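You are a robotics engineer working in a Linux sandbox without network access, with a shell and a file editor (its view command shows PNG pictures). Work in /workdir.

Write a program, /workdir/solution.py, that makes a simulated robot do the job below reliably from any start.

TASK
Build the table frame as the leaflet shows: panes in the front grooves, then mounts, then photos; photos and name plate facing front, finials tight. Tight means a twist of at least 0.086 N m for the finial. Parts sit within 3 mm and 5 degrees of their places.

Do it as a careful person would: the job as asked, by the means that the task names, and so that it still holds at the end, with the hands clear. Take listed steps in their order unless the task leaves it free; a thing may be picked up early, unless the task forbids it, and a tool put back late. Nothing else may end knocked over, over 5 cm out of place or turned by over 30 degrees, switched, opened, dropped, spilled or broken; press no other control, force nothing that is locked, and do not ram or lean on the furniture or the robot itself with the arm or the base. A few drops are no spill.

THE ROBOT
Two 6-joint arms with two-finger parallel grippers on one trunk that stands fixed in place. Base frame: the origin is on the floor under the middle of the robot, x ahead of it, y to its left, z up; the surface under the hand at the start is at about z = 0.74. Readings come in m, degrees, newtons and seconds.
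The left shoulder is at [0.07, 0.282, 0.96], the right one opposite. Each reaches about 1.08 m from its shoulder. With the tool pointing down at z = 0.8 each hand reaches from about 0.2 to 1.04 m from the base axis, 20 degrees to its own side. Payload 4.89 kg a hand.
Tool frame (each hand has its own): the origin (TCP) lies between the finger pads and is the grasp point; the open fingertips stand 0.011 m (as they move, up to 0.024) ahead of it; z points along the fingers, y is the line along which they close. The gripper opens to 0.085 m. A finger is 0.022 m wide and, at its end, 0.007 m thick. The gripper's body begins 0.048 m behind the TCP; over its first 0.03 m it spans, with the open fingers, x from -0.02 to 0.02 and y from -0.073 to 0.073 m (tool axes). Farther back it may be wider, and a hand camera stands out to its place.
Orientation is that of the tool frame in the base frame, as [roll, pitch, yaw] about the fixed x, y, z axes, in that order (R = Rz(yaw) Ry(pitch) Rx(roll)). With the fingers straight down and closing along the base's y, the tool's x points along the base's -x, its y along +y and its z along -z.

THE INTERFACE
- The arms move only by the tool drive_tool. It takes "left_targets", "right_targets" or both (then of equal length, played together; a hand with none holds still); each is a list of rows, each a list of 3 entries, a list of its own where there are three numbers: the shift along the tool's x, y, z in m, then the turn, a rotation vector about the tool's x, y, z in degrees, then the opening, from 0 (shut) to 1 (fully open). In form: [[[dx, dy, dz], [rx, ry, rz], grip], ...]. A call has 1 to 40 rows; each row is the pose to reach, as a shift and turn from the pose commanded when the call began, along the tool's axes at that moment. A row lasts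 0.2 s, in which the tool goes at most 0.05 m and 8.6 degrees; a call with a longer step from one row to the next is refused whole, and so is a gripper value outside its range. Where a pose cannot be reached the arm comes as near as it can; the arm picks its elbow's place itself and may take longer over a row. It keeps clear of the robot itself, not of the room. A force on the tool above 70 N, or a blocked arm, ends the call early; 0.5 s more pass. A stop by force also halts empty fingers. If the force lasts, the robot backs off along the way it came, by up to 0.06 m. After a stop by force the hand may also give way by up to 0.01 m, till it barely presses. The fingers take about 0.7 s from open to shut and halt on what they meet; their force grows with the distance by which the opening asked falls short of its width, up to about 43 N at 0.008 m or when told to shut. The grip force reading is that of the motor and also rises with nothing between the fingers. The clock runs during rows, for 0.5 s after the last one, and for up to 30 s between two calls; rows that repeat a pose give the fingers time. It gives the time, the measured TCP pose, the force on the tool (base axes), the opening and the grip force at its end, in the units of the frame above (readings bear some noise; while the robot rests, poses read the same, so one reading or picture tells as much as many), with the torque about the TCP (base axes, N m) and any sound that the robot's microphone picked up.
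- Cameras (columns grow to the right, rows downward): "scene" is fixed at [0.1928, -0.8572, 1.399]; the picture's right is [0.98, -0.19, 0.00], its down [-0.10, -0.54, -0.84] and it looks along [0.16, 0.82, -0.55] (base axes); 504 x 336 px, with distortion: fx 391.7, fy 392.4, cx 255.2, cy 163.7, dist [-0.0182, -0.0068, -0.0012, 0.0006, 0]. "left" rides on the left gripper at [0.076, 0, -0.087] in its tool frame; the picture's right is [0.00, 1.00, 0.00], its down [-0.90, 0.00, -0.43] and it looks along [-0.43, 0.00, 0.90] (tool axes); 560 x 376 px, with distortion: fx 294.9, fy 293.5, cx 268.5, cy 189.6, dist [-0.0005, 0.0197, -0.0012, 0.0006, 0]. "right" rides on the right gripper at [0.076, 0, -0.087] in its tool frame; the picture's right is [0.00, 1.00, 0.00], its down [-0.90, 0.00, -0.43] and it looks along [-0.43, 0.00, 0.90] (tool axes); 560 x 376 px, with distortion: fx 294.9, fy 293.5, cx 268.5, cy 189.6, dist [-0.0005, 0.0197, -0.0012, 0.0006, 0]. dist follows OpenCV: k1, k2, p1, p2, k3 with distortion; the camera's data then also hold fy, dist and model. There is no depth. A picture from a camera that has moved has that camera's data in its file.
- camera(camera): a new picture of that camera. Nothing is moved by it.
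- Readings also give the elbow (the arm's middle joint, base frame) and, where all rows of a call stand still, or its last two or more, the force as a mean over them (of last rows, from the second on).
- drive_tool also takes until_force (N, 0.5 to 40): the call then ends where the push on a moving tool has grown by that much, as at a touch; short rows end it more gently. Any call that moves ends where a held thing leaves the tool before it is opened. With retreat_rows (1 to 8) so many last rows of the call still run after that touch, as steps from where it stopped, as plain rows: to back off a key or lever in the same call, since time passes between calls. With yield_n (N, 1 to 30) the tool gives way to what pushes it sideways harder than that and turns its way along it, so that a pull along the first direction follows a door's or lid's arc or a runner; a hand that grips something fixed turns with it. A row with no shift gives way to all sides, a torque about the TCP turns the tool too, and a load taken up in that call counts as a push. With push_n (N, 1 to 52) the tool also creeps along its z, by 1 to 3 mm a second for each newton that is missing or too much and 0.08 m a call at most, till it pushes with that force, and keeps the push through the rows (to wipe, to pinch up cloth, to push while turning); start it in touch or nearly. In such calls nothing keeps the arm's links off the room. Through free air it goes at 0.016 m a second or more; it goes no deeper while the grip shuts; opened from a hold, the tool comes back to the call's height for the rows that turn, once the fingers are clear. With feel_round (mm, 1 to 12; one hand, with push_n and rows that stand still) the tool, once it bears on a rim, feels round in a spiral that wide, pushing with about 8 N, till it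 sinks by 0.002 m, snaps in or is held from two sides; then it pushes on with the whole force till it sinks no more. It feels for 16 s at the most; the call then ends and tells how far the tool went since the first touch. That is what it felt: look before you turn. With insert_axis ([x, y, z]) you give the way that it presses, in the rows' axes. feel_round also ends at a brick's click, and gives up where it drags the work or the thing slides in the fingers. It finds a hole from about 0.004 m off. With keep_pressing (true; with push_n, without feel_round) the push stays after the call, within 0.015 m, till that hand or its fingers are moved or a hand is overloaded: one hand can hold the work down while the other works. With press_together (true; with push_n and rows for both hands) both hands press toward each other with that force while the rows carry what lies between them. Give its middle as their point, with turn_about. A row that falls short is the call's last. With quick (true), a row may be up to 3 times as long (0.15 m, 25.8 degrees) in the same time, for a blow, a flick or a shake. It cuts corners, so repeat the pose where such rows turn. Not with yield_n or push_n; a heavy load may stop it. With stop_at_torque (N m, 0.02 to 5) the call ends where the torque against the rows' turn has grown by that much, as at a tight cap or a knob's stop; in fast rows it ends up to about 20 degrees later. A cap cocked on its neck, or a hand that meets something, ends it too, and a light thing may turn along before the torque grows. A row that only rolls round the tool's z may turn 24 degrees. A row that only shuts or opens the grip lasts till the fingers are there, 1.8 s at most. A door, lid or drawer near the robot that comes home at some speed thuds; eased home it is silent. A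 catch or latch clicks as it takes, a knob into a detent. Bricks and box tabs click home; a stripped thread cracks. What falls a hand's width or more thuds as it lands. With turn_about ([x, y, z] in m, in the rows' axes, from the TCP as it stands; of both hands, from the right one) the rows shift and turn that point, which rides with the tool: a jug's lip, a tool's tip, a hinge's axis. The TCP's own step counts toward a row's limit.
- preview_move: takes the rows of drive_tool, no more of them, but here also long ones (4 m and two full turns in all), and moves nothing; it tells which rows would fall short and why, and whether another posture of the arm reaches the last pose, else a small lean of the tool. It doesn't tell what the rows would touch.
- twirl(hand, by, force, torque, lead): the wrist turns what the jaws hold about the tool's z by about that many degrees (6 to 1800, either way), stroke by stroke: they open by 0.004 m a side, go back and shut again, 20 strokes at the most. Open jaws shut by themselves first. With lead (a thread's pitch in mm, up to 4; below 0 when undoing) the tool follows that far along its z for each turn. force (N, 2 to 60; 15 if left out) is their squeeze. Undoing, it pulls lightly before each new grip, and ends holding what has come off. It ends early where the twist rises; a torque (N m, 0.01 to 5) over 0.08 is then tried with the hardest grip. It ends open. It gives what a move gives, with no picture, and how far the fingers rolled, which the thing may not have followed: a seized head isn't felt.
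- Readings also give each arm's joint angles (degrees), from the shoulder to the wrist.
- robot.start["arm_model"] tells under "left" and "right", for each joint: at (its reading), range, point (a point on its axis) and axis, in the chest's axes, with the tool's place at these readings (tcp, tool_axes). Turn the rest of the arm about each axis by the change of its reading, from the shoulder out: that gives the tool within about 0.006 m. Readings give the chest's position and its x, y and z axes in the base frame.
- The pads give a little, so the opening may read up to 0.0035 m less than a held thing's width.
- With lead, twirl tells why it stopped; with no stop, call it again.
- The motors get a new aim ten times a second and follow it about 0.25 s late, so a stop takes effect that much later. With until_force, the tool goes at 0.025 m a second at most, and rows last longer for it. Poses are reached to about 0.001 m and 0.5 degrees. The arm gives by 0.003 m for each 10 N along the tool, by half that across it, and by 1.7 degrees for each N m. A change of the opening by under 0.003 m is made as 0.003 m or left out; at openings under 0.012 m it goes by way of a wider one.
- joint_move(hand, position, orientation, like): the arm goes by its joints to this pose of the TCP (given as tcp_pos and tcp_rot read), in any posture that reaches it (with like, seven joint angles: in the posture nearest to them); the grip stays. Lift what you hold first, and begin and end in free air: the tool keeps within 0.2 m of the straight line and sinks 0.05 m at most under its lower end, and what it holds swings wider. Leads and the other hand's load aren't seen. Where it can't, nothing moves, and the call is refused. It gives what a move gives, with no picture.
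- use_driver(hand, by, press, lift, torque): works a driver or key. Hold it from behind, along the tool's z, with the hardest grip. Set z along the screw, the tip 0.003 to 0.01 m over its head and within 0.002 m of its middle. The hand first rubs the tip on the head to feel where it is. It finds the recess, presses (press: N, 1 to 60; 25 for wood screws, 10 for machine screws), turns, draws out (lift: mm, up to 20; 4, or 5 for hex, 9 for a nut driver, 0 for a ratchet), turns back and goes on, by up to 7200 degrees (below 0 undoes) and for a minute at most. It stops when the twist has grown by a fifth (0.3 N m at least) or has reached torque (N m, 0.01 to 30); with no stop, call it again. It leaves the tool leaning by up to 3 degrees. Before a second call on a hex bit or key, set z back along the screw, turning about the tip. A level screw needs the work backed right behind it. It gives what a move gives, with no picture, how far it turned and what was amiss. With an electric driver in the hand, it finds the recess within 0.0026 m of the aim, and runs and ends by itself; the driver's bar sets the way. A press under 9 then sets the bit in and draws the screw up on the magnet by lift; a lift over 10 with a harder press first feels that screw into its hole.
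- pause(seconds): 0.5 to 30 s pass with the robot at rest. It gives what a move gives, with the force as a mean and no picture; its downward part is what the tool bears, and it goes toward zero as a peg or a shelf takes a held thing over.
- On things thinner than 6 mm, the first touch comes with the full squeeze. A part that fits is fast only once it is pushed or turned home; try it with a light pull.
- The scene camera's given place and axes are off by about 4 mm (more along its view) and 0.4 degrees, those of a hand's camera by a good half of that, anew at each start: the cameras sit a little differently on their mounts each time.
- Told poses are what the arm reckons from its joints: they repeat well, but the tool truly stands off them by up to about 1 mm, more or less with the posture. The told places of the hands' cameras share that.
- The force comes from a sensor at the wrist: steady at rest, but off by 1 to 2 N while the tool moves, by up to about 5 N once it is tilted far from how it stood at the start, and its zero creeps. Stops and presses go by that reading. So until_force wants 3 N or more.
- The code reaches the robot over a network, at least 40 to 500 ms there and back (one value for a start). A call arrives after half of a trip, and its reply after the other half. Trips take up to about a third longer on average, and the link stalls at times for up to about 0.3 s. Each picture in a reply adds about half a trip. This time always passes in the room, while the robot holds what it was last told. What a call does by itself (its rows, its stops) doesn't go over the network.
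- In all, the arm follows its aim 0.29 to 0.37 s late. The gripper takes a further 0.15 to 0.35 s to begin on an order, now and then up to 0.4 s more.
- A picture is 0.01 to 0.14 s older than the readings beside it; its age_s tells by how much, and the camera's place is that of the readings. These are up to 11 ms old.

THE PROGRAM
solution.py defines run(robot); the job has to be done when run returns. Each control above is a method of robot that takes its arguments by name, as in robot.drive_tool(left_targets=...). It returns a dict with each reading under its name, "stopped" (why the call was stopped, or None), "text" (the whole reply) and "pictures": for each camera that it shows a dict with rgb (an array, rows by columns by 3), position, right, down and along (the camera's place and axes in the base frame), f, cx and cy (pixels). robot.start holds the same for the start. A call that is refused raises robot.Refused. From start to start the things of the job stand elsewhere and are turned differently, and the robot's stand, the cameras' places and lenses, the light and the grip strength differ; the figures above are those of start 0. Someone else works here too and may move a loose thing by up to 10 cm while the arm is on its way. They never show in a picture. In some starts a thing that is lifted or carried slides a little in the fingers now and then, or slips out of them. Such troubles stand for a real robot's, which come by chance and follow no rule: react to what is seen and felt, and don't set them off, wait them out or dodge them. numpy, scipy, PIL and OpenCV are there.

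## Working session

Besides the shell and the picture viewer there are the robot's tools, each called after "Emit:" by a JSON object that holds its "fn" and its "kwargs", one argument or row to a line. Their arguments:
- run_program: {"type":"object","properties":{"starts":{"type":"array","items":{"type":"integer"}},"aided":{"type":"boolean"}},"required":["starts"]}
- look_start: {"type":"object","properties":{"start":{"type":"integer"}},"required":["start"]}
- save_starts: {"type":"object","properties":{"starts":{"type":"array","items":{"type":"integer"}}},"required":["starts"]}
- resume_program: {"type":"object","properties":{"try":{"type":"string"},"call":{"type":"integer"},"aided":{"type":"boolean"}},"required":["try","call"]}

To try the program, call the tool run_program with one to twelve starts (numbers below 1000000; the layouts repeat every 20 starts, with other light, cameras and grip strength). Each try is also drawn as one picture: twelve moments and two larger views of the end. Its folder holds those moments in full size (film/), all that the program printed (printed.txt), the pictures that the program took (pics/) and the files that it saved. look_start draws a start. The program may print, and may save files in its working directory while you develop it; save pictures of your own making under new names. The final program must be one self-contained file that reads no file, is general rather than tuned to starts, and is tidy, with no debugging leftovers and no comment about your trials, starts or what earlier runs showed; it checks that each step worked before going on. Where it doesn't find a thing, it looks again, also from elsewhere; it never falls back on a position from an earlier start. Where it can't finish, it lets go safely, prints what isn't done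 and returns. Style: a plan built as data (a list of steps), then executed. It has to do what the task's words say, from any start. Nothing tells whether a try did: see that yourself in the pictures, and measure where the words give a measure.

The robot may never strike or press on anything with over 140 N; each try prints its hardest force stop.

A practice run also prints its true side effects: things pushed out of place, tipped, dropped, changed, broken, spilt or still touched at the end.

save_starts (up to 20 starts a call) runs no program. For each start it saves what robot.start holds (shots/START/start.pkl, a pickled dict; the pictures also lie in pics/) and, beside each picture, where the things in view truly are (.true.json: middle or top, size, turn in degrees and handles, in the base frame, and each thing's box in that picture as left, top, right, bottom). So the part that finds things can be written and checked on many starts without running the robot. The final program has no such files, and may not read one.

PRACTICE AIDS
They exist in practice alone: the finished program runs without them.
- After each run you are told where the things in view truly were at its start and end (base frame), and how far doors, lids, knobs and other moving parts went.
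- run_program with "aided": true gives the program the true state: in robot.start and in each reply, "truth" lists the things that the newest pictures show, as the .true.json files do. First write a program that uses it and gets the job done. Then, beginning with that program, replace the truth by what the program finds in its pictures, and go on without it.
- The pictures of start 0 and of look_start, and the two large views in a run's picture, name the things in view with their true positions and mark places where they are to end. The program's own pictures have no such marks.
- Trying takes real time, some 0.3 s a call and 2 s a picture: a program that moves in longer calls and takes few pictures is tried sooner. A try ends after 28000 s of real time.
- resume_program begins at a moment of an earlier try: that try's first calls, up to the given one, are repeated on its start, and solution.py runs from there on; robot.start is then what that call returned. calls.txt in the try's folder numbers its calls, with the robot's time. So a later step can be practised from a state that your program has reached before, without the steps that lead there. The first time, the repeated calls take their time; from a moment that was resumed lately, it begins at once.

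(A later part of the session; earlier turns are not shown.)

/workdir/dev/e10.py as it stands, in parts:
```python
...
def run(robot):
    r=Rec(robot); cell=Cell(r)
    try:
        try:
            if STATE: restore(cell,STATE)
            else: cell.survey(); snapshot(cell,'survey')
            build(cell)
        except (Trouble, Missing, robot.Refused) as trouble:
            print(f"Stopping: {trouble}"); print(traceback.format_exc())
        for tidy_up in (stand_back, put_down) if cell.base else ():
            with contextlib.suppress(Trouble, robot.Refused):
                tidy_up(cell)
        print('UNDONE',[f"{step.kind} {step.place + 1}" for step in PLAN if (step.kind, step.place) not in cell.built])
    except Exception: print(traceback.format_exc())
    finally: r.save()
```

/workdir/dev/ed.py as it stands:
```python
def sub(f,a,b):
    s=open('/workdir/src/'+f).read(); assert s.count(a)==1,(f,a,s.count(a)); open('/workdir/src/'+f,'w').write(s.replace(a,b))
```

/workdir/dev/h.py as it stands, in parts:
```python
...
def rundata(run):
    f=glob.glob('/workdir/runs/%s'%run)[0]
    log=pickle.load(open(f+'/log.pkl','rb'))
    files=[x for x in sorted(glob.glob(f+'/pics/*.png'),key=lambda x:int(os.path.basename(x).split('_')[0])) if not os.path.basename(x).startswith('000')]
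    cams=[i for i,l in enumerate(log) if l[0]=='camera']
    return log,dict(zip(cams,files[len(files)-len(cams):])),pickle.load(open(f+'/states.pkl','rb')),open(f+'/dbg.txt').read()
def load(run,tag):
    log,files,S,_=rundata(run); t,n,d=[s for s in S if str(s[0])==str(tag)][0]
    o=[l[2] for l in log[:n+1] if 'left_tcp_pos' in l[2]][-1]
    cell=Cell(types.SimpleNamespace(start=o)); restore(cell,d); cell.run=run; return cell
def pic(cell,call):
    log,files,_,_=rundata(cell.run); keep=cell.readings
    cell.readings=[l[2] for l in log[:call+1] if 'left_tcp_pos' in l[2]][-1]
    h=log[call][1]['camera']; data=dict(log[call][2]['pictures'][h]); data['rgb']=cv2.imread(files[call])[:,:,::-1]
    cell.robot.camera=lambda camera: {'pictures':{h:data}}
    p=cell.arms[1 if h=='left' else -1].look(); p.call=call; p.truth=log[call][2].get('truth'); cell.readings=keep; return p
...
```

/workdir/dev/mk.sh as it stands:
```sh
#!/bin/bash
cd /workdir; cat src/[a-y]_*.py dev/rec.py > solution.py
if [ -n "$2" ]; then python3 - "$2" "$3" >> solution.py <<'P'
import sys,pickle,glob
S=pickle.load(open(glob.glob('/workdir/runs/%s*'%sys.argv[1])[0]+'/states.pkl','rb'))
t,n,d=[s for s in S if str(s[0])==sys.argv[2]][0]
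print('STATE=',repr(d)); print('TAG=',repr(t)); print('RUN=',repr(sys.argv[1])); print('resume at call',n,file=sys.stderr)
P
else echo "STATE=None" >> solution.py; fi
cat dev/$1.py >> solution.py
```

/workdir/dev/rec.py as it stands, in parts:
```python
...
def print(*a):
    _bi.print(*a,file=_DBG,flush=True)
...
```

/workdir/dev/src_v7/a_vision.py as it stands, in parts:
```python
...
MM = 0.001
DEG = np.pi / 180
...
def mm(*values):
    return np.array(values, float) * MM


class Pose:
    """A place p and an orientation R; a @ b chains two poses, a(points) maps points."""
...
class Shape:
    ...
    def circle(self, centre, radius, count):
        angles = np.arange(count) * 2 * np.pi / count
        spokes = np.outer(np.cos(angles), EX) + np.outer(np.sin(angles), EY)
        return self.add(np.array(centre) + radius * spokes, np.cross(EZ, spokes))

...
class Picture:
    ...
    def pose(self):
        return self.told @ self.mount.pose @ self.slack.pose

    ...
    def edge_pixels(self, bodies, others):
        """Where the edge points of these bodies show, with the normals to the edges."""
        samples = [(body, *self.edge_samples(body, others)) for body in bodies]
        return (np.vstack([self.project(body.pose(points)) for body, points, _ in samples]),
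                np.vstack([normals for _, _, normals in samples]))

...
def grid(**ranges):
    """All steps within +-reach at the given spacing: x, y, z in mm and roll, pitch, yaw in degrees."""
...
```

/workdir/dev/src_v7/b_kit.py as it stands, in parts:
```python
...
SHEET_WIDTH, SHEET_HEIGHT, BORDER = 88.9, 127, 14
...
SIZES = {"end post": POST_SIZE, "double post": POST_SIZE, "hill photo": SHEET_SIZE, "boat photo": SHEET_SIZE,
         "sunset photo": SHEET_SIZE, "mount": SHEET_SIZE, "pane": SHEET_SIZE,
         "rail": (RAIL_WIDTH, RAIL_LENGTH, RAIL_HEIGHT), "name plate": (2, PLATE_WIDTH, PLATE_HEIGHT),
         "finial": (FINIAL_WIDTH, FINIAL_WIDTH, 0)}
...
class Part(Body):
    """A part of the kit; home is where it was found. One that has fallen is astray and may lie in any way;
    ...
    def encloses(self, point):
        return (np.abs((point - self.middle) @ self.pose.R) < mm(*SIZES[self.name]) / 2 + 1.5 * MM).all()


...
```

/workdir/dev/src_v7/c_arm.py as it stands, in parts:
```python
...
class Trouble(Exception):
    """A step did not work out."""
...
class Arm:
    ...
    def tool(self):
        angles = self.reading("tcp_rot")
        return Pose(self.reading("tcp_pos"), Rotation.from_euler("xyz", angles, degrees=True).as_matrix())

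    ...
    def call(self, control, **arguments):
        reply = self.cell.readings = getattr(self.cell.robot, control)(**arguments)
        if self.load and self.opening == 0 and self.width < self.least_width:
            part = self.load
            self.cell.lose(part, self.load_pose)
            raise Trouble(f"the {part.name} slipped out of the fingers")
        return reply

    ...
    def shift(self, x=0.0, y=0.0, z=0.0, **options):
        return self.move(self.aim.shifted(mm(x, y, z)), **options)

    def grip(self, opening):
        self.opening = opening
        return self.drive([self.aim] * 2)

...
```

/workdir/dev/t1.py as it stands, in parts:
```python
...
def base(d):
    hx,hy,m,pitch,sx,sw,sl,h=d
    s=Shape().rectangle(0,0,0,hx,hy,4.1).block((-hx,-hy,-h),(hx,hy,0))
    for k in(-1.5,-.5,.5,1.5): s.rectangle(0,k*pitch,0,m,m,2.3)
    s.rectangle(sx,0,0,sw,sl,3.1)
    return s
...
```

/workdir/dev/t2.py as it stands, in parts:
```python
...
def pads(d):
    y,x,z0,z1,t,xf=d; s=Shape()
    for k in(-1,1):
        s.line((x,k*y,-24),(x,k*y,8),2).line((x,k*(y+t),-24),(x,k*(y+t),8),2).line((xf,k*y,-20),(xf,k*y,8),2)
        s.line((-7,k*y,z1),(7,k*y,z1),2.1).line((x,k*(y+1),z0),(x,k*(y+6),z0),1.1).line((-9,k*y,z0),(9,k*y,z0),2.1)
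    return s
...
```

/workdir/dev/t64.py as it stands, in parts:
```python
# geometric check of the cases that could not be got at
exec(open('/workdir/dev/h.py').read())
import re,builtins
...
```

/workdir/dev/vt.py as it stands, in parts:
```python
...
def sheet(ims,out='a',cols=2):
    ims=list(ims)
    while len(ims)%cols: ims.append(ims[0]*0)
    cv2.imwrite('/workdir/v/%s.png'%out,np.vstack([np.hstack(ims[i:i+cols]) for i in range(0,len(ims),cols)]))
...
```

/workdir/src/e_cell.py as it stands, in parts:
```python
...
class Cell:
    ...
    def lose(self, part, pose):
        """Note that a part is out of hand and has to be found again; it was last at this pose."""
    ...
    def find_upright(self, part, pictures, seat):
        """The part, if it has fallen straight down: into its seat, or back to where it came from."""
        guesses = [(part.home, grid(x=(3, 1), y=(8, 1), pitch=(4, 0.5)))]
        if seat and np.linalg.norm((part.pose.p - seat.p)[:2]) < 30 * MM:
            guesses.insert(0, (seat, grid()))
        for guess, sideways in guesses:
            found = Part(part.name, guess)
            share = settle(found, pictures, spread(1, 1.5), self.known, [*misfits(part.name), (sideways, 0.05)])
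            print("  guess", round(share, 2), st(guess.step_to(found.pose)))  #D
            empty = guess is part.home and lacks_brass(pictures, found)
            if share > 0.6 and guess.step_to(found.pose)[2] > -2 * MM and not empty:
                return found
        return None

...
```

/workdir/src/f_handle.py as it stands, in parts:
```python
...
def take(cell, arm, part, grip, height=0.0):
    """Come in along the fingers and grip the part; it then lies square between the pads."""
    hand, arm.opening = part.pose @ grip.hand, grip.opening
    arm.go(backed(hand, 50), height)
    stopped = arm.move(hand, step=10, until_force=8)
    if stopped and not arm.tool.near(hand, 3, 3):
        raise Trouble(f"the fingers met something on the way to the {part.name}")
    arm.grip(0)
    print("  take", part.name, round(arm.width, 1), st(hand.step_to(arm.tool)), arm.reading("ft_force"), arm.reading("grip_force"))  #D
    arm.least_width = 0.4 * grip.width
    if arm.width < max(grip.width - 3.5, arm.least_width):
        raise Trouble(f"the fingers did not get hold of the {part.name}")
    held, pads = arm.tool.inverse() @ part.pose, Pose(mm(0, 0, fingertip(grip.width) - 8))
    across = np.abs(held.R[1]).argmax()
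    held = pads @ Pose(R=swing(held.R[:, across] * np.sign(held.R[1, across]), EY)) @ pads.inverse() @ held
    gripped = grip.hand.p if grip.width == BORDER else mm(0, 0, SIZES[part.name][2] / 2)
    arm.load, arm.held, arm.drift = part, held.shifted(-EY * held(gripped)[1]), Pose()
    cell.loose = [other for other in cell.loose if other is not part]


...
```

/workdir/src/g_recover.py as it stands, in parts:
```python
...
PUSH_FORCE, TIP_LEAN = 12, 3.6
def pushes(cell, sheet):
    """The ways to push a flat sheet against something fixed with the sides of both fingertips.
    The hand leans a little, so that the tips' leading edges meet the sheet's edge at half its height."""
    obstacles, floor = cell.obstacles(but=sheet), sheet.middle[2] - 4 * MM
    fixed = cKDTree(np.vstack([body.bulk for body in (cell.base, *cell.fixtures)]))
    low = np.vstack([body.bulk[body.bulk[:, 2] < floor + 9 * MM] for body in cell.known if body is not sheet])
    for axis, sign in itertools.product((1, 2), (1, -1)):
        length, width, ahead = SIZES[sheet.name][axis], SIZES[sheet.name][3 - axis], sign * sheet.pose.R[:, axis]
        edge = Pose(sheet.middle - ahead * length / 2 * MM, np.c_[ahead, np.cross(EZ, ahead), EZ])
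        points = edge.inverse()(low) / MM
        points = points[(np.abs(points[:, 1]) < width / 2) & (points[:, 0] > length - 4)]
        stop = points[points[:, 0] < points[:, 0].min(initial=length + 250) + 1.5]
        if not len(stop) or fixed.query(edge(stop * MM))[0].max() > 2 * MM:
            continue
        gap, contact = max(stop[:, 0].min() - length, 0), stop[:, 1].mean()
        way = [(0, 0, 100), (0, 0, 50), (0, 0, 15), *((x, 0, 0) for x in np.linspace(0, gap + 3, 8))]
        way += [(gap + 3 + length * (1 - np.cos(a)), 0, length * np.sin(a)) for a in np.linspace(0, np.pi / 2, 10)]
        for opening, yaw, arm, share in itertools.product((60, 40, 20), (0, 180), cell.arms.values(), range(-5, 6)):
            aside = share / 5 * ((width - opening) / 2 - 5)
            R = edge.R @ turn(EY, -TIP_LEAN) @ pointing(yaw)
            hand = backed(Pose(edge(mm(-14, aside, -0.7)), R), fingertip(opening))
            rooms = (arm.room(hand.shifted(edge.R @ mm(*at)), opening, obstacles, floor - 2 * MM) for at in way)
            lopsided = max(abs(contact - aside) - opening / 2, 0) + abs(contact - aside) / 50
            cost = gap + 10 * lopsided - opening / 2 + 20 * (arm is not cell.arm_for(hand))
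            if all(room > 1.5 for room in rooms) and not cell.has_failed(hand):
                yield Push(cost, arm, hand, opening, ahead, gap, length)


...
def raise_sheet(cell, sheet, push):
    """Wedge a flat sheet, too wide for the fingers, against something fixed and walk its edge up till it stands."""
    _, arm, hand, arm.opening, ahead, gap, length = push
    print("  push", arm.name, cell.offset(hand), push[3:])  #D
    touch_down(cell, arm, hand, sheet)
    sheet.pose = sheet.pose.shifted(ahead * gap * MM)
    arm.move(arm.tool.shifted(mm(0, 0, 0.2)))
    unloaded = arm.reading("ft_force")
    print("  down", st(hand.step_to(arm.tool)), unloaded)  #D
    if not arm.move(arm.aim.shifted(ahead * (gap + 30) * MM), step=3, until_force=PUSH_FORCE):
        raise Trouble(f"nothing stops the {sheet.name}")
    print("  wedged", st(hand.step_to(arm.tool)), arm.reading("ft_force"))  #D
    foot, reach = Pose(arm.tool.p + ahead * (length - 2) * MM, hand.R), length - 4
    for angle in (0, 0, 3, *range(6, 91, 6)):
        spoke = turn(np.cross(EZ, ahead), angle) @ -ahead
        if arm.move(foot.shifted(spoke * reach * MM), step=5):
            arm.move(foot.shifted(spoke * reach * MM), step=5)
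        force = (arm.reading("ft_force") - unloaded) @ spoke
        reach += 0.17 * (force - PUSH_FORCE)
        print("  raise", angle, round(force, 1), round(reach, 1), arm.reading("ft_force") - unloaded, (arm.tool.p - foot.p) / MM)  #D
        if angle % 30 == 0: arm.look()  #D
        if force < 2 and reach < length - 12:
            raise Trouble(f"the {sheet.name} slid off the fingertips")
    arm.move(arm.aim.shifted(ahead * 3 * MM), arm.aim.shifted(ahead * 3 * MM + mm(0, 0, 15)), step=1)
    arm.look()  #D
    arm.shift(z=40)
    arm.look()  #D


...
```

View /workdir/v/a.png

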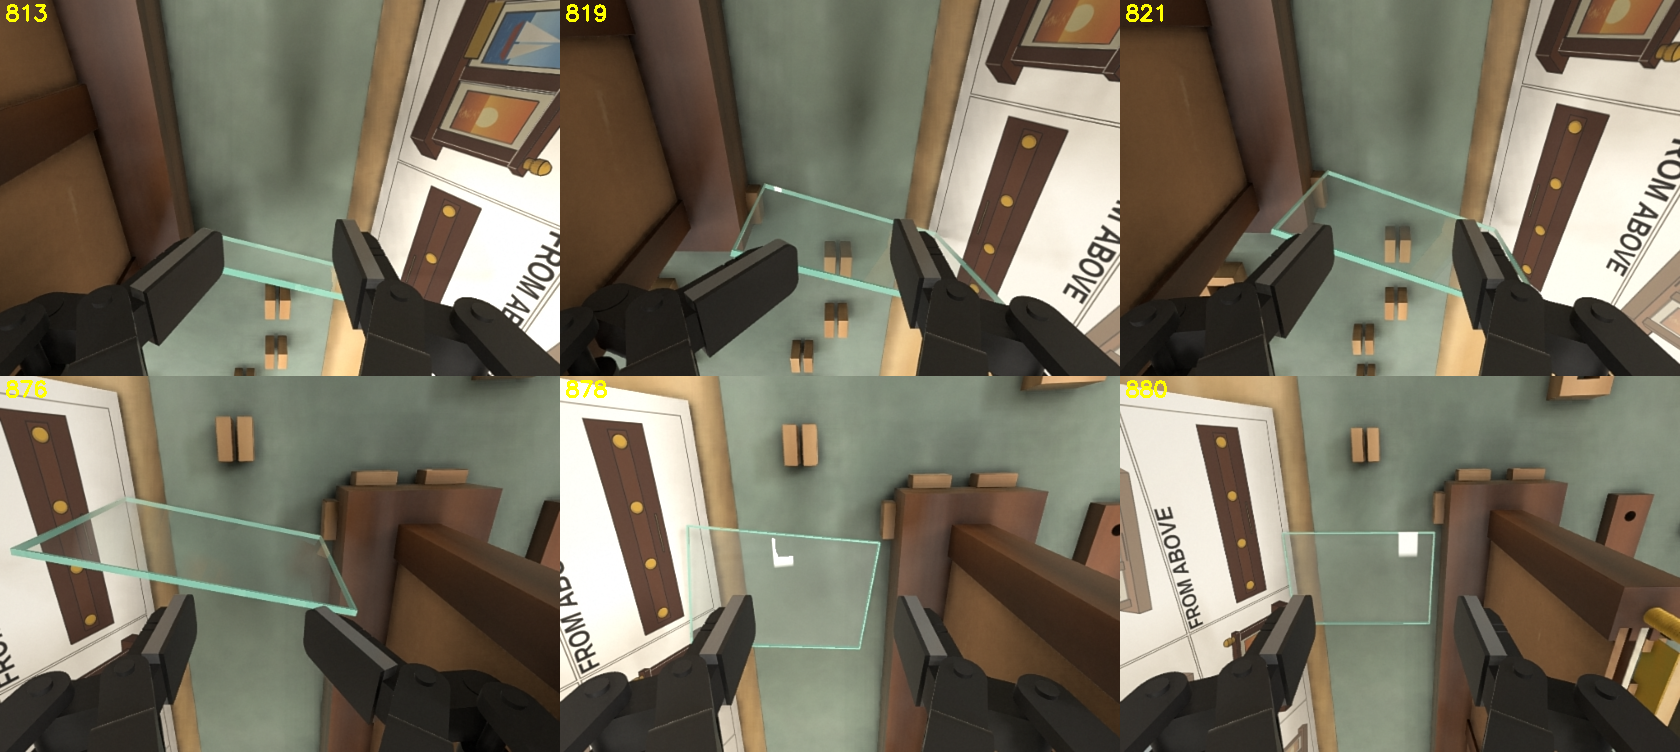

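```bash
cd /workdir; python3 - <<'P'
exec(open('dev/ed.py').read())
sub('g_recover.py','''        reach += 0.17 * (force - PUSH_FORCE)
''','''        if force < 1.5 and reach == shortest:
            raise Trouble(f"the {sheet.name} slid off the fingertips")
        reach = max(reach + 0.17 * (force - PUSH_FORCE), shortest)
''')
sub('g_recover.py','''        if force < 2 and reach < length - 12:
            raise Trouble(f"the {sheet.name} slid off the fingertips")
''','')
sub('g_recover.py','''    foot, reach = Pose(arm.tool.p + ahead * (length - 2) * MM, hand.R), length - 4
''','''    foot, reach, shortest = Pose(arm.tool.p + ahead * (length - 2) * MM, hand.R), length - 4, length - 8
''')
sub('g_recover.py','''and walk its edge up till it stands."""''','''and walk its edge up till it stands.
    The squeeze is kept up by shortening the reach, but only a little, since a fingertip folds under it."""''')
sub('g_recover.py','(np.abs(points[:, 1]) < width / 2) &','(np.abs(points[:, 1]) < width / 2 - 2.5) &')
sub('b_kit.py','mm(*SIZES[self.name]) / 2 + 1.5 * MM','mm(*SIZES[self.name]) / 2 + 2.2 * MM')
sub('e_cell.py','''        guesses = [(part.home, grid(x=(3, 1), y=(8, 1), pitch=(4, 0.5)))]
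        if seat and np.linalg.norm((part.pose.p - seat.p)[:2]) < 30 * MM:
            guesses.insert(0, (seat, grid()))
        for guess, sideways in guesses:
''','''        for guess, within, sideways in ((seat, 30, grid()), (part.home, 100, grid(x=(3, 1), y=(8, 1), pitch=(4, 0.5)))):
            if not guess or np.linalg.norm((part.pose.p - guess.p)[:2]) > within * MM:
                continue
''')
P
grep -n "__bool__\|__len__" src/a_vision.py; sed 's/            build(cell)/            step=next(s for s in PLAN if (s.kind,s.place) not in cell.built); globals()["ATTEMPTS"]=7; perform(cell,step); print("STEP DONE")/' dev/e10.py > dev/e13.py; bash dev/mk.sh e13 025_start166 seek418
```

```text
resume at call 418
```

Emit:
{"fn": "resume_program", "kwargs": {
  "try": "025_start166",
  "call": 418
}}

```text
start 166: the program ran to its end; ended at 1037 s after 118 calls; force stops 0; side effects: none; picture: runs/028_start166/film.png
truly, at the start (base frame, m): double grooved post middle [0.417, 0.2, 0.835], turned -90.0 degrees; double grooved post middle [0.417, -0.3, 0.835], turned -90.0 degrees; end post middle [0.317, -0.3, 0.835], turned -90.0 degrees; small window mount middle [0.562, 0.315, 0.815], turned -90.0 degrees; hill photo middle [0.417, -0.422, 0.815], turned -90.0 degrees; small pane middle [0.387, 0.315, 0.815], turned -90.0 degrees; small window mount middle [0.562, 0.195, 0.815], turned -90.0 degrees; boat photo middle [0.532, -0.408, 0.815], turned -90.0 degrees; small pane middle [0.472, 0.315, 0.815], turned -90.0 degrees; small window mount middle [0.562, -0.29, 0.815], turned -90.0 degrees; sunset photo middle [0.302, -0.408, 0.815], turned -90.0 degrees; top rail middle [0.359, -0.05, 0.758], turned -90.0 degrees; name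 plate middle [0.299, -0.05, 0.767], turned -90.0 degrees; finial middle [0.299, 0.09, 0.765], turned -90.0 degrees; finial middle [0.299, 0.03, 0.765], turned -90.0 degrees; finial middle [0.299, -0.13, 0.765], turned -90.0 degrees
truly, at the end (base frame, m): end post middle [0.462, 0.102, 0.845], turned -90.0 degrees; double grooved post middle [0.462, 0.001, 0.845], turned -90.0 degrees; double grooved post middle [0.462, -0.101, 0.845], turned -89.0 degrees; end post middle [0.462, -0.202, 0.845], turned 90.0 degrees; small pane middle [0.302, 0.315, 0.815], turned -90.0 degrees; small window mount middle [0.463, -0.152, 0.845], turned -90.0 degrees; hill photo middle [0.468, 0.053, 0.845], turned -90.0 degrees; small pane middle [0.455, -0.05, 0.845], turned -90.0 degrees; small window mount middle [0.462, 0.053, 0.845], turned -90.0 degrees; boat photo middle [0.468, -0.051, 0.845], turned -90.0 degrees; small pane middle [0.455, 0.053, 0.845], turned -90.0 degrees; small window mount middle [0.462, -0.051, 0.845], turned -90.0 degrees; sunset photo middle [0.469, -0.152, 0.845], turned -90.0 degrees; top rail middle [0.359, -0.05, 0.758], turned -90.0 degrees; name plate middle [0.299, -0.05, 0.767], turned -90.0 degrees; finial middle [0.299, 0.09, 0.765], turned -90.0 degrees
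```

```bash
cd /workdir; cut -c1-130 runs/028_start166/dbg.txt | grep -E "^[a-zA-Z]|^  (sought|push|wedged|drag|confirm|take)" | head -40;  grep "^  raise" runs/028_start166/dbg.txt | awk '{printf "%s:%s:%s ", $2,$3,$4} END {print ""}'
```

```text
  sought pane [ 45.97  15.49 -28.7 ] [ 0.34 90.   -0.33] True
  push right [ 97.65 -44.55  -9.99] (60, array([0.01, 1.  , 0.  ]), 140.493101024985, 88.9)
  wedged [-91.87  -0.72   5.79  -0.24   0.5   -0.62] [ 0.3 -1.7  0.8]
pane 2: the pane could not be gripped as it lay, and has been shifted
  sought pane [ 47.41 146.2   14.64] [-74.76  60.26 -60.07] True
  take pane 2.3 [ 0.58  0.06 -0.08 -0.33 -0.15 -0.02] [-0.9  1.   0.3] 19.5
  take pane 2.3 [-0.25 -0.12 -0.05  0.03  0.12 -0.05] [-0.9 -1.7  2.3] 19.5
  confirm pane 0.84 [-0.12  1.39  0.35  0.19 -0.04 -0.23] 114 1025.2
STEP DONE
UNDONE ['pane 2', 'pane 3', 'rail 1', 'finial 2', 'finial 1', 'finial 3', 'finial 4', 'name plate 1']
0:9.1:84.4 0:8.8:83.9 3:9.1:83.4 6:9.3:82.9 12:6.9:82.0 18:5.8:81.0 24:4.3:80.9 30:4.4:80.9 36:3.4:80.9 42:3.1:80.9 48:3.4:80.9 54:3.6:80.9 60:5.0:80.9 66:5.6:80.9 72:4.7:80.9 78:5.6:80.9 84:8.4:80.9 90:8.3:80.9 
```

```bash
cd /workdir; bash dev/mk.sh e13 025_start165 seek345
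```

```text
resume at call 345
```

Emit:
{"fn": "resume_program", "kwargs": {
  "try": "025_start165",
  "call": 345
}}

```text
start 165: the program ran to its end; ended at 1464 s after 213 calls; force stops 0; side effects: none; picture: runs/029_start165/film.png
truly, at the start (base frame, m): end post middle [0.317, 0.2, 0.835], turned -90.0 degrees; double grooved post middle [0.417, 0.2, 0.835], turned -90.0 degrees; double grooved post middle [0.417, -0.3, 0.835], turned -90.0 degrees; end post middle [0.317, -0.3, 0.835], turned -90.0 degrees; small pane middle [0.302, 0.315, 0.815], turned -90.0 degrees; small window mount middle [0.562, 0.315, 0.815], turned -90.0 degrees; hill photo middle [0.417, -0.422, 0.815], turned -90.0 degrees; small pane middle [0.387, 0.315, 0.815], turned -90.0 degrees; small window mount middle [0.562, 0.195, 0.815], turned -90.0 degrees; boat photo middle [0.532, -0.408, 0.815], turned -90.0 degrees; small pane middle [0.472, 0.315, 0.815], turned -90.0 degrees; small window mount middle [0.562, -0.29, 0.815], turned -90.0 degrees; sunset photo middle [0.302, -0.408, 0.815], turned -90.0 degrees; top rail middle [0.363, -0.022, 0.758], turned -92.0 degrees; name plate middle [0.299, -0.05, 0.767], turned -90.0 degrees; finial middle [0.314, 0.117, 0.762], turned 114.0 degrees
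truly, at the end (base frame, m): end post middle [0.462, 0.102, 0.845], turned -90.0 degrees; double grooved post middle [0.462, 0.0, 0.845], turned -90.0 degrees; double grooved post middle [0.462, -0.101, 0.845], turned -91.0 degrees; end post middle [0.462, -0.202, 0.845], turned 90.0 degrees; small pane middle [0.302, 0.315, 0.815], turned -90.0 degrees; small window mount middle [0.42, -0.095, 0.785], turned -1.0 degrees; hill photo middle [0.468, 0.051, 0.845], turned -90.0 degrees; small pane middle [0.387, 0.315, 0.815], turned -90.0 degrees; small window mount middle [0.462, 0.051, 0.845], turned -90.0 degrees; boat photo middle [0.469, -0.05, 0.845], turned -90.0 degrees; small pane middle [0.472, 0.315, 0.815], turned -90.0 degrees; small window mount middle [0.462, -0.05, 0.845], turned -90.0 degrees; sunset photo middle [0.469, -0.151, 0.845], turned -90.0 degrees; top rail middle [0.363, -0.022, 0.758], turned -92.0 degrees; name plate middle [0.299, -0.05, 0.767], turned -90.0 degrees; finial middle [0.314, 0.117, 0.762], turned 114.0 degrees
```

```bash
cd /workdir; cut -c1-130 runs/029_start165/dbg.txt | grep -E "^[a-zA-Z]|^  (sought|push|wedged|drag|down|confirm|take)" | head -40
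```

```text
  sought mount [34.14 68.05  3.44] [ -0.09 -10.42   0.27] True
  drag left [  7.53  71.89 154.46] [-0.26  0.   -0.97] [30.  0.  0.]
  down [ 0.61  0.92  2.   -0.2   0.   -0.  ] [0.1 0.4 0.1]
  dragged [29.8   1.02 -6.13 -0.3   0.2   0.  ] [0.1 0.4 6.7]
mount 3: the mount could not be gripped as it lay, and has been shifted
  sought mount [168.52  67.13 -28.71] [  0.86 -89.99   0.86] True
  take mount 0.0 [ 0.4  -0.39 -1.55 -0.    0.    0.1 ] [-1.2 -0.4  3.9] 30.9
mount 3: the fingers did not get hold of the mount
  sought mount [168.5   66.94 -28.7 ] [  0.87 -90.     0.86] True
  take mount 0.0 [ 0.1   0.8  -2.05 -0.3   0.1  -0.1 ] [-0.8 -1.1 -0.4] 29.1
mount 3: the fingers did not get hold of the mount
  sought mount [168.55  66.96 -28.7 ] [  0.84 -90.     0.84] True
  take mount 0.0 [-1.73 -0.83 -1.75  0.3  -0.2  -0.13] [-0.5 -0.8 -0.5] 33.2
mount 3: the fingers did not get hold of the mount
  sought mount [168.51  66.85 -28.7 ] [  0.85 -90.     0.85] True
  take mount 0.0 [ 2.5  -0.83 -1.55  0.1   0.1  -0.32] [-1.  -0.1  2.9] 30.3
mount 3: the fingers did not get hold of the mount
  sought mount [168.58  66.97 -28.7 ] [  0.9 -90.    0.9] True
  take mount 13.7 [ 0.22  1.04  0.65  0.    0.1  -0.06] [-0.5 -1.   0.3] 40.9
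  take mount 0.0 [-0.08 -0.05  0.09 -0.06  0.07 -0.03] [-0.3  0.3  0.9] 30.4
mount 3: the fingers did not get hold of the mount
mount 3: the mount slipped out of the fingers
Stopping: the mount could not be fitted in 7 attempts
Traceback (most recent call last):
UNDONE ['mount 3', 'pane 1', 'pane 2', 'pane 3', 'rail 1', 'finial 2', 'finial 1', 'finial 3', 'finial 4', 'name plate 1']
```

```bash
cd /workdir; cut -c1-170 runs/029_start165/dbg.txt | grep -vE "^  (guess|locate|levelled)" | sed -n '8,16p;28,56p'
```

```text
  sought mount [168.52  67.13 -28.71] [  0.86 -89.99   0.86] True
  room 2.7 left [  24.12   37.45   93.5   127.28    0.   -127.28] (22, 14) [-0.  0. -1.]
  take mount 0.0 [ 0.4  -0.39 -1.55 -0.    0.    0.1 ] [-1.2 -0.4  3.9] 30.9
mount 3: the fingers did not get hold of the mount
  VIEWS 'mount' [70, 72, 74, 76, 78, 81, 83, 85, 87, 89]
  sought mount [168.5   66.94 -28.7 ] [  0.87 -90.     0.86] True
  room 2.7 left [  24.12   37.45   78.5   127.28    0.   -127.28] (22, 14) [-0.  0. -1.]
  take mount 0.0 [ 0.1   0.8  -2.05 -0.3   0.1  -0.1 ] [-0.8 -1.1 -0.4] 29.1
mount 3: the fingers did not get hold of the mount
  sought mount [168.58  66.97 -28.7 ] [  0.9 -90.    0.9] True
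  room 2.7 left [ 24.12  37.45  48.5   -0.   -90.    -0.  ] (22, 14) [-0.  0. -1.]
  take mount 13.7 [ 0.22  1.04  0.65  0.    0.1  -0.06] [-0.5 -1.   0.3] 40.9
  gripped 186
  lifted 188 13.7 [-0.4 -0.6 -1.4] [ -0.27   0.53 -79.35  -0.1    0.1   -0.06]
  watch 0.65 [ 0.8  -0.15 -0.63 -0.04  0.09 -0.03] 13.7 192
  watch 0.65 [-0.31  0.17 -0.1   0.18  0.44  0.15] 13.7 197
  examine [1.28 1.28 1.28 1.28] [-49.49 -37.43  22.89   0.21  90.42  -0.01]
  hand over [   0.      0.    135.01  127.28 -127.28   -0.  ] (20, 2.6) [ 388.58  -23.28 1128.74  124.51  -79.53   51.38]
     #202 drive r t=1430 [ 470.4 -107.6 1208.3] [-135.4, -0.1, 25.4] F [-0.3, 0.2, 1.3] w 0.0204 heard: thud | stopped in row 1 (left hand): the held thing left the tool
  take mount 0.0 [-0.08 -0.05  0.09 -0.06  0.07 -0.03] [-0.3  0.3  0.9] 30.4
mount 3: the fingers did not get hold of the mount
mount 3: the mount slipped out of the fingers
Stopping: the mount could not be fitted in 7 attempts
Traceback (most recent call last):
  File "solution.py", line 2284, in run
    step=next(s for s in PLAN if (s.kind,s.place) not in cell.built); globals()["ATTEMPTS"]=7; perform(cell,step); print("STEP DONE")
                                                                                               ~~~~~~~^^^^^^^^^^^
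  File "solution.py", line 2187, in perform
    raise Missing(f"the {step.kind} could not be fitted in {ATTEMPTS} attempts")
<run_path>.Missing: the mount could not be fitted in 7 attempts

UNDONE ['mount 3', 'pane 1', 'pane 2', 'pane 3', 'rail 1', 'finial 2', 'finial 1', 'finial 3', 'finial 4', 'name plate 1']
```

```bash
cd /workdir; python3 - <<'P'
import pickle,numpy as np
log=pickle.load(open('/workdir/runs/029_start165/log.pkl','rb'))
for i,(n,kw,o) in enumerate(log):
    if n=='drive_tool' and 'left_targets' in kw and o['left_tcp_pos'][2]<0.80 and i>40: print(i,np.round(np.array(o['left_tcp_pos'])*1000,1),o['left_tcp_rot'],o['left_ft_force'],o['left_ft_torque'],o['left_gripper_width'],(o['stopped'] or '')[:150])
S=pickle.load(open('/workdir/runs/029_start165/states.pkl','rb')); print(S[0][2]['base'][0])
P
cat > dev/t67.py <<'P'
exec(open('/workdir/dev/h.py').read())
run='029_start165'; cell=load(run,[s[0] for s in rundata(run)[2]][2])
m=Part('mount',Pose(cell.base.pose(mm(168.5,66.94,-28.7)),Rotation.from_rotvec(np.array([0.87,-90,0.86])*DEG).as_matrix()))
ims=[]
for c in (70,76,78,83):
    p=pic(cell,c); im=cv2.imread(rundata(run)[1][c]); px,_=p.edge_pixels([m],cell.frame); im=cv2.resize(im,None,fx=3,fy=3,interpolation=cv2.INTER_CUBIC)
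    for u in px: cv2.circle(im,tuple(int(v) for v in (u+0.5)*3),1,(0,0,255),-1)
    x,y=((px.mean(0)+0.5)*3).astype(int); x=np.clip(x,250,im.shape[1]-250); y=np.clip(y,200,im.shape[0]-200); ims.append(im[y-200:y+200,x-250:x+250])
cv2.imwrite('/workdir/v/a.png',np.vstack([np.hstack(ims[:2]),np.hstack(ims[2:])]))
P
python3 dev/t67.py
```

```text
62 [536.4  53.3 776.3] [-180.0, -0.1, 1.0] [-0.7, -1.1, -0.3] [0.15, -0.15, 0.0] 0.0223 
63 [536.4  53.3 778.1] [-180.0, 0.0, 1.0] [-1.2, -0.4, 3.9] [0.15, -0.07, 0.0] 0.0 
64 [536.4  53.3 778.5] [-180.0, 0.0, 1.0] [-0.5, -1.1, 0.2] [0.14, -0.05, -0.02] 0.0101 
92 [551.1  52.2 778.5] [179.7, -0.1, 1.2] [-0.6, -0.7, -0.2] [0.11, -0.13, 0.01] 0.0223 
93 [551.1  52.2 778.6] [179.7, -0.1, 1.2] [-0.8, -1.1, -0.4] [0.17, -0.16, 0.01] 0.0 
94 [551.2  52.2 778.6] [179.7, -0.1, 1.2] [-0.5, -0.7, -0.4] [0.11, -0.12, 0.01] 0.0101 
122 [597.8  53.1 778.2] [-179.8, 0.2, -178.8] [-0.3, -0.6, -0.4] [0.08, -0.1, 0.01] 0.0221 
123 [597.8  53.1 778.3] [-179.7, 0.2, -178.8] [-0.5, -0.8, -0.5] [0.11, -0.12, 0.0] 0.0 
124 [597.8  53.1 778.3] [-179.7, 0.2, -178.8] [-0.4, -0.6, -0.6] [0.08, -0.1, 0.0] 0.0101 
152 [568.4  54.1 776.3] [-179.9, -0.1, 1.4] [0.0, -0.1, -0.5] [0.0, -0.07, 0.0] 0.0216 
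153 [568.5  54.1 778.1] [-179.9, -0.1, 1.4] [-1.0, -0.1, 2.9] [0.08, -0.05, -0.01] 0.0 
154 [568.3  54.1 778.5] [-179.9, -0.1, 1.4] [-0.9, -0.3, 0.0] [0.05, -0.09, -0.01] 0.0101 
183 [580.8  54.6 775.7] [180.0, -0.1, -178.8] [-0.1, -0.7, -0.6] [0.09, -0.08, 0.0] 0.0221 
184 [580.8  54.6 775.9] [180.0, -0.1, -178.8] [-0.5, -1.0, 0.3] [0.12, -0.15, 0.0] 0.0137 
[0.4616936444634663, -0.0498742829234072, 0.7811253066262817]
```

View /workdir/v/a.png

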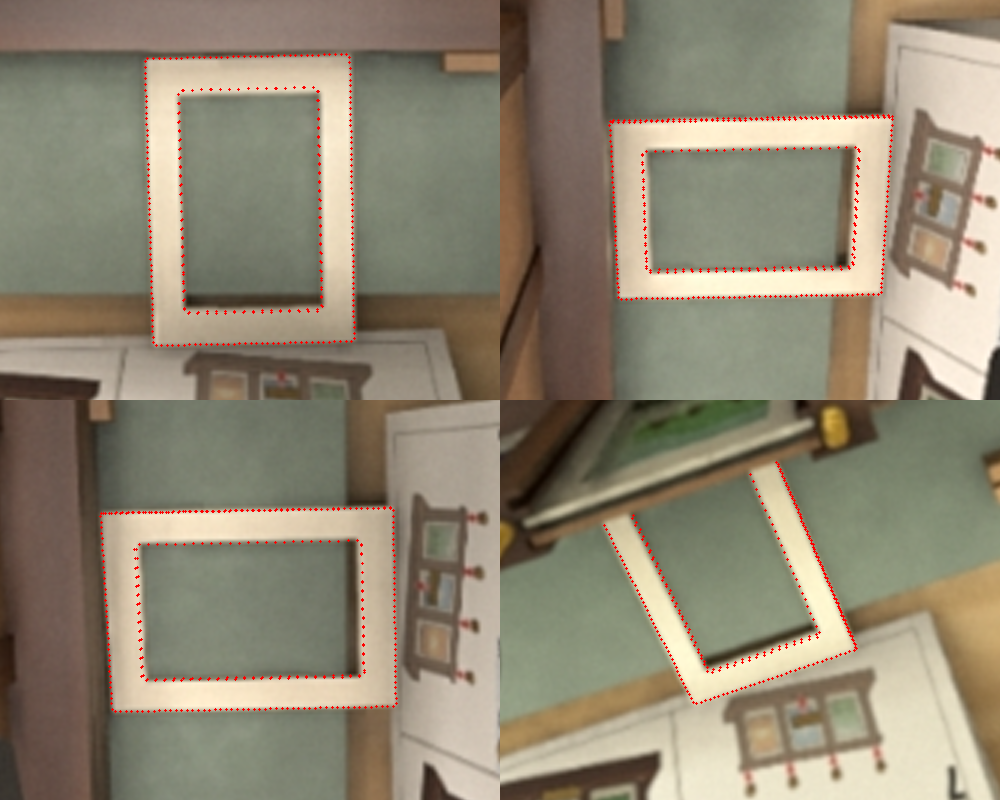

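```bash
cd /workdir; python3 - <<'P'
exec(open('dev/ed.py').read())
sub('f_handle.py','''        raise Trouble(f"the fingers met something on the way to the {part.name}")
''','''        raise Trouble(f"the fingers met something on the way to the {part.name}")
    if grip.width == BORDER and not stopped:
        arm.shift(z=-5, step=0.5, until_force=3)
''')
sub('f_handle.py','''    """Come in along the fingers and grip the part; it then lies square between the pads."""''','''    """Come in along the fingers and grip the part; it then lies square between the pads.
    For a mount's border they first touch what it lies on, or they would ride up over it."""''')
sub('c_arm.py','''        if self.load and self.opening == 0 and self.width < self.least_width:
            part = self.load
            self.cell.lose(part, self.load_pose)
            raise Trouble(f"the {part.name} slipped out of the fingers")
''','''        for arm in (self, self.other):
            if arm.load and arm.opening == 0 and arm.width < arm.least_width:
                part = arm.load
                self.cell.lose(part, arm.load_pose)
                raise Trouble(f"the {part.name} slipped out of the fingers")
''')
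P
grep -n "" runs/029_start165/dbg.txt | grep VIEWS | head -3 | cut -c1-80; python3 - <<'P'
import pickle; print([(s[0],s[1]) for s in pickle.load(open('/workdir/runs/029_start165/states.pkl','rb'))])
P
sed -n '378,384p' runs/029_start165/calls.txt
```

```text
1:  VIEWS 'mount' [2, 4, 6, 8, 10, 13, 15, 17, 19, 21, 23]
9:  VIEWS 'mount' [38, 40, 42, 44, 46, 48, 51, 53, 55, 57, 59]
16:  VIEWS 'mount' [70, 72, 74, 76, 78, 81, 83, 85, 87, 89]
[('seek0', 0), ('seek36', 36), ('seek68', 68), ('seek98', 98), ('seek128', 128), ('seek158', 158)]
378 884.1 s drive_tool
379 889.6 s drive_tool
380 892.0 s drive_tool
381 893.9 s drive_tool
382 898.1 s drive_tool
383 898.5 s camera
384 900.9 s drive_tool
```

```bash
cd /workdir; bash dev/mk.sh e13 029_start165 seek36; sed -i "s/^RUN= '029_start165'/RUN= '025_start165'/" solution.py; grep -n "^RUN" solution.py
```

```text
2280:RUN= '025_start165'
resume at call 36
```

Emit:
{"fn": "resume_program", "kwargs": {
  "try": "029_start165",
  "call": 381
}}

```text
start 165: the program ran to its end; ended at 1626 s after 265 calls; force stops 0; side effects: tf mount1 on the floor; picture: runs/030_start165/film.png
truly, at the start (base frame, m): end post middle [0.317, 0.2, 0.835], turned -90.0 degrees; double grooved post middle [0.417, 0.2, 0.835], turned -90.0 degrees; double grooved post middle [0.417, -0.3, 0.835], turned -90.0 degrees; end post middle [0.317, -0.3, 0.835], turned -90.0 degrees; small pane middle [0.302, 0.315, 0.815], turned -90.0 degrees; small window mount middle [0.562, 0.315, 0.815], turned -90.0 degrees; hill photo middle [0.417, -0.422, 0.815], turned -90.0 degrees; small pane middle [0.387, 0.315, 0.815], turned -90.0 degrees; small window mount middle [0.562, 0.195, 0.815], turned -90.0 degrees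; boat photo middle [0.532, -0.408, 0.815], turned -90.0 degrees; small pane middle [0.472, 0.315, 0.815], turned -90.0 degrees; small window mount middle [0.562, -0.29, 0.815], turned -90.0 degrees; sunset photo middle [0.302, -0.408, 0.815], turned -90.0 degrees; top rail middle [0.363, -0.022, 0.758], turned -92.0 degrees; name plate middle [0.299, -0.05, 0.767], turned -90.0 degrees; finial middle [0.314, 0.117, 0.762], turned 114.0 degrees
truly, at the end (base frame, m): end post middle [0.462, 0.102, 0.845], turned -90.0 degrees; double grooved post middle [0.462, 0.001, 0.845], turned -91.0 degrees; double grooved post middle [0.462, -0.101, 0.845], turned -90.0 degrees; end post middle [0.462, -0.202, 0.845], turned 90.0 degrees; small pane middle [0.302, 0.315, 0.815], turned -90.0 degrees; small window mount middle [0.279, -0.11, 0.025], turned 126.0 degrees; hill photo middle [0.468, 0.051, 0.845], turned -90.0 degrees; small pane middle [0.387, 0.315, 0.815], turned -90.0 degrees; small window mount middle [0.462, 0.051, 0.845], turned -90.0 degrees; boat photo middle [0.469, -0.05, 0.845], turned -90.0 degrees; small pane middle [0.472, 0.315, 0.815], turned -90.0 degrees; small window mount middle [0.462, -0.05, 0.845], turned -90.0 degrees; sunset photo middle [0.469, -0.151, 0.845], turned -91.0 degrees; top rail middle [0.363, -0.022, 0.758], turned -92.0 degrees; name plate middle [0.299, -0.05, 0.767], turned -90.0 degrees; finial middle [0.314, 0.117, 0.762], turned 114.0 degrees
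```

```bash
cd /workdir; cut -c1-150 runs/030_start165/dbg.txt | grep -E "^[a-zA-Z]|^  (sought|push|wedged|drag|down|confirm|take|hand)|heard" | head -40
```

```text
  sought mount [168.58  67.12 -28.71] [  0.85 -89.99   0.85] True
  take mount 13.7 [ 0.7   0.34  0.54  0.1   0.3  -0.12] [ 0.1 -1.4 -0.1] 40.8
mount 3: the mount slipped out of the fingers
  sought mount [168.39  59.37 -28.7 ] [  1.2  -89.99   1.2 ] True
  take mount 13.7 [ 0.28 -0.04  0.45 -0.2   0.1   0.02] [-0.4 -0.8  0.1] 41.3
  hand over [ 0.   -0.   -8.01 -0.    0.   90.  ] (20, 2.6) [ 420.4    -2.57 1124.06  124.24  -79.31   51.75]
     #77 drive l t=1128 [ 439.9  -24.9 1150.6] [-177.4, -24.1, -77.5] F [-0.8, -0.7, -0.1] w 0.0 heard: thud | stopped in row 4 (left hand): the held 
mount 3: the mount slipped out of the fingers
     #78 drive l t=1130 [ 440.   -24.8 1150.7] [-177.4, -24.1, -77.5] F [-0.7, -0.9, -0.3] w 0.0101 heard: thud, thud
Stopping: no mount is to be seen
Traceback (most recent call last):
UNDONE ['mount 3', 'pane 1', 'pane 2', 'pane 3', 'rail 1', 'finial 2', 'finial 1', 'finial 3', 'finial 4', 'name plate 1']
```

```bash
cd /workdir; for f in runs/0[12]*/dbg.txt runs/030*/dbg.txt; do grep -A12 -E "take mount 1[34]" $f | grep -E "take mount|slipped|dropped|hand over|heard" | cut -c1-60 | tr '\n' '|' | sed "s|^|${f:5:12} |;s|$|\n|" | cut -c1-400; done; grep -n -A6 "take mount 13" runs/030*/dbg.txt | cut -c1-200 | head -8
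```

```text
029_start165   take mount 13.7 [ 0.22  1.04  0.65  0.    0.1  -0.06] [-0.|  hand over [   0.      0.    135.01  127.28 -127.28   -0.  |     #202 drive r t=1430 [ 470.4 -107.6 1208.3] [-135.4, -0.|  take mount 0.0 [-0.08 -0.05  0.09 -0.06  0.07 -0.03] [-0.3|mount 3: the mount slipped out of the fingers|
030_start165   take mount 13.7 [ 0.7   0.34  0.54  0.1   0.3  -0.12] [ 0.|mount 3: the mount slipped out of the fingers|  take mount 13.7 [ 0.28 -0.04  0.45 -0.2   0.1   0.02] [-0.|  hand over [ 0.   -0.   -8.01 -0.    0.   90.  ] (20, 2.6) |     #77 drive l t=1128 [ 439.9  -24.9 1150.6] [-177.4, -24.|mount 3: the mount slipped out of the fingers|     #78 drive l t=1130 [ 440.   -24.8 1150.7] [-17
6:  take mount 13.7 [ 0.7   0.34  0.54  0.1   0.3  -0.12] [ 0.1 -1.4 -0.1] 40.8
7-  gripped 30
8-     #31 drive l t=989 [536.9  53.  855.5] [-179.9, -0.3, 1.2] F [-0.5, -0.9, -1.2] w 0.0 stopped in row 17 (left hand): the held thing left the tool
9-mount 3: the mount slipped out of the fingers
10-  VIEWS 'mount' [38, 40, 42, 44, 46, 49, 51, 53, 55, 57]
11-  locate mount 80 [1.44 1.43 0.79 0.69 0.64 0.49] [503.33   6.13 753.22  -1.11  90.72   1.22]
12-  levelled [0.73 0.83] [array([-1.,  4.]), array([-0.,  3.])]
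--
```

```bash
cd /workdir; grep -E "^  (take|room|push|sought|lifted|hand over)|^[a-zA-Z]|heard" runs/019*/dbg.txt runs/020*/dbg.txt runs/021*/dbg.txt | cut -c6-150 | head -40; python3 - <<'P'
import pickle,numpy as np
log=pickle.load(open('/workdir/runs/030_start165/log.pkl','rb'))
for i,(n,kw,o) in enumerate(log[:80]):
    if n=='drive_tool' and 0.005<o['left_gripper_width']<0.015: print(i,np.round(np.array(o['left_tcp_pos'])*1000,1),o['left_tcp_rot'],o['left_gripper_width'],o['left_grip_force'],len(kw.get('left_targets',[])))
P
```

```text
019_start127/dbg.txt:measure 0.8 [  16.78 -278.99  -28.1 ] [-71.79 -67.63 -71.81] 8
019_start127/dbg.txt:Traceback (most recent call last):
020_start127/dbg.txt:measure 0.8 [  16.75 -279.04  -28.07] [-71.79 -67.63 -71.8 ] 8
020_start127/dbg.txt:touch True [-0.09 -0.13 -0.   -0.1   0.   -0.32] [ 1.  -0.4 -0.1]
020_start127/dbg.txt:measure 0.81 [  16.51 -279.13  -27.74] [-71.59 -67.78 -71.58] 24
020_start127/dbg.txt:touch True [-0.18 -0.06 -0.    0.1  -0.   -0.24] [ 1.2 -0.2  0.2]
020_start127/dbg.txt:measure 0.79 [  16.08 -279.27  -27.96] [-71.43 -67.96 -71.3 ] 40
020_start127/dbg.txt:touch True [-0.23 -0.51 -0.   -0.   -0.1  -0.02] [ 1.9 -0.3  0.3]
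020_start127/dbg.txt:measure 0.77 [  16.05 -279.42  -27.99] [-71.41 -68.06 -71.22] 56
020_start127/dbg.txt:touch True [ 0.17 -0.58  0.2   0.1   0.    0.26] [ 0.9 -0.1  0. ]
020_start127/dbg.txt:measure 0.78 [  16.31 -279.26  -28.04] [-71.5  -68.01 -71.4 ] 72
020_start127/dbg.txt:touch True [-0.36  0.07 -0.   -0.1  -0.2  -0.02] [1.8 0.4 0.2]
020_start127/dbg.txt:measure 0.79 [  16.13 -279.12  -28.03] [-71.44 -68.   -71.34] 88
020_start127/dbg.txt:touch True [ 0.3  -0.47  0.1   0.1  -0.2   0.05] [ 2.2 -0.5 -0.3]
020_start127/dbg.txt:measure 0.77 [  16.17 -279.04  -27.95] [-71.5  -68.02 -71.37] 104
021_start127/dbg.txt:  push right [  74.48 -263.29   -9.88] (60, array([-1.  ,  0.06,  0.  ]), 1.793147118034213, 88.9)
021_start127/dbg.txt:  room 3.0 right [  0.    51.45  63.5   69.28  69.28 -69.28] (15, 2.6) [-0.  0. -1.]
021_start127/dbg.txt:  take mount 2.4 [ 0.15 -0.54 -0.26  0.1  -0.2   0.18] [ 1.5 -0.5 -0.1] 23.2
021_start127/dbg.txt:  lifted 43 2.4 [ 1.7 -0.4 -1.2] [  0.17  -0.24 -80.36   0.1   -0.2    0.18]
021_start127/dbg.txt:  hand over [  0.     0.   135.01 127.28 127.28   0.  ] (20, 2.6) [ 422.05  -91.96 1144.41 -100.72  100.9    41.92]
021_start127/dbg.txt:  take mount 2.4 [ 0.1  -0.17 -0.06 -0.26 -0.06  0.26] [-1.4 -1.5 -0.1] 23.1
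28 [536.8  52.6 776. ] [-179.9, -0.3, 1.2] 0.0137 40.8 2
32 [536.9  53.1 855.6] [-179.9, -0.3, 1.2] 0.0101 0.0 2
33 [536.8  53.1 905.4] [-179.9, -0.3, 1.2] 0.0101 0.0 7
34 [ 420.4  449.6 1122.1] [179.8, 0.0, 135.0] 0.0101 0.1 25
35 [ 420.2  449.3 1122. ] [179.8, -0.1, 135.0] 0.0101 0.0 0
36 [ 420.2  449.3 1122. ] [179.8, -0.1, 135.0] 0.0101 0.1 0
62 [535.9  44.5 776.1] [179.8, -0.1, 1.5] 0.0137 41.3 2
65 [536.4  44.8 855.8] [179.8, -0.2, 1.5] 0.0137 41.0 17
67 [ 462.1  -51.1 1151. ] [-179.9, -0.2, 89.9] 0.0137 40.5 21
69 [ 462.   -51.1 1151.1] [-179.9, -0.2, 89.8] 0.0137 40.8 0
71 [ 462.1  -51.1 1151.1] [-179.9, -0.2, 89.8] 0.0137 40.8 0
72 [ 461.8  -49.8 1150.9] [179.9, -0.1, -90.0] 0.0137 40.1 25
74 [ 461.7  -49.8 1150.9] [179.9, -0.1, -90.0] 0.0137 40.7 0
76 [ 461.8  -49.8 1150.9] [179.9, -0.1, -90.0] 0.0137 41.2 0
78 [ 440.   -24.8 1150.7] [-177.4, -24.1, -77.5] 0.0101 0.1 2
79 [ 432.8   -5.8 1196.8] [-177.4, -24.1, -77.5] 0.0101 0.0 6
```

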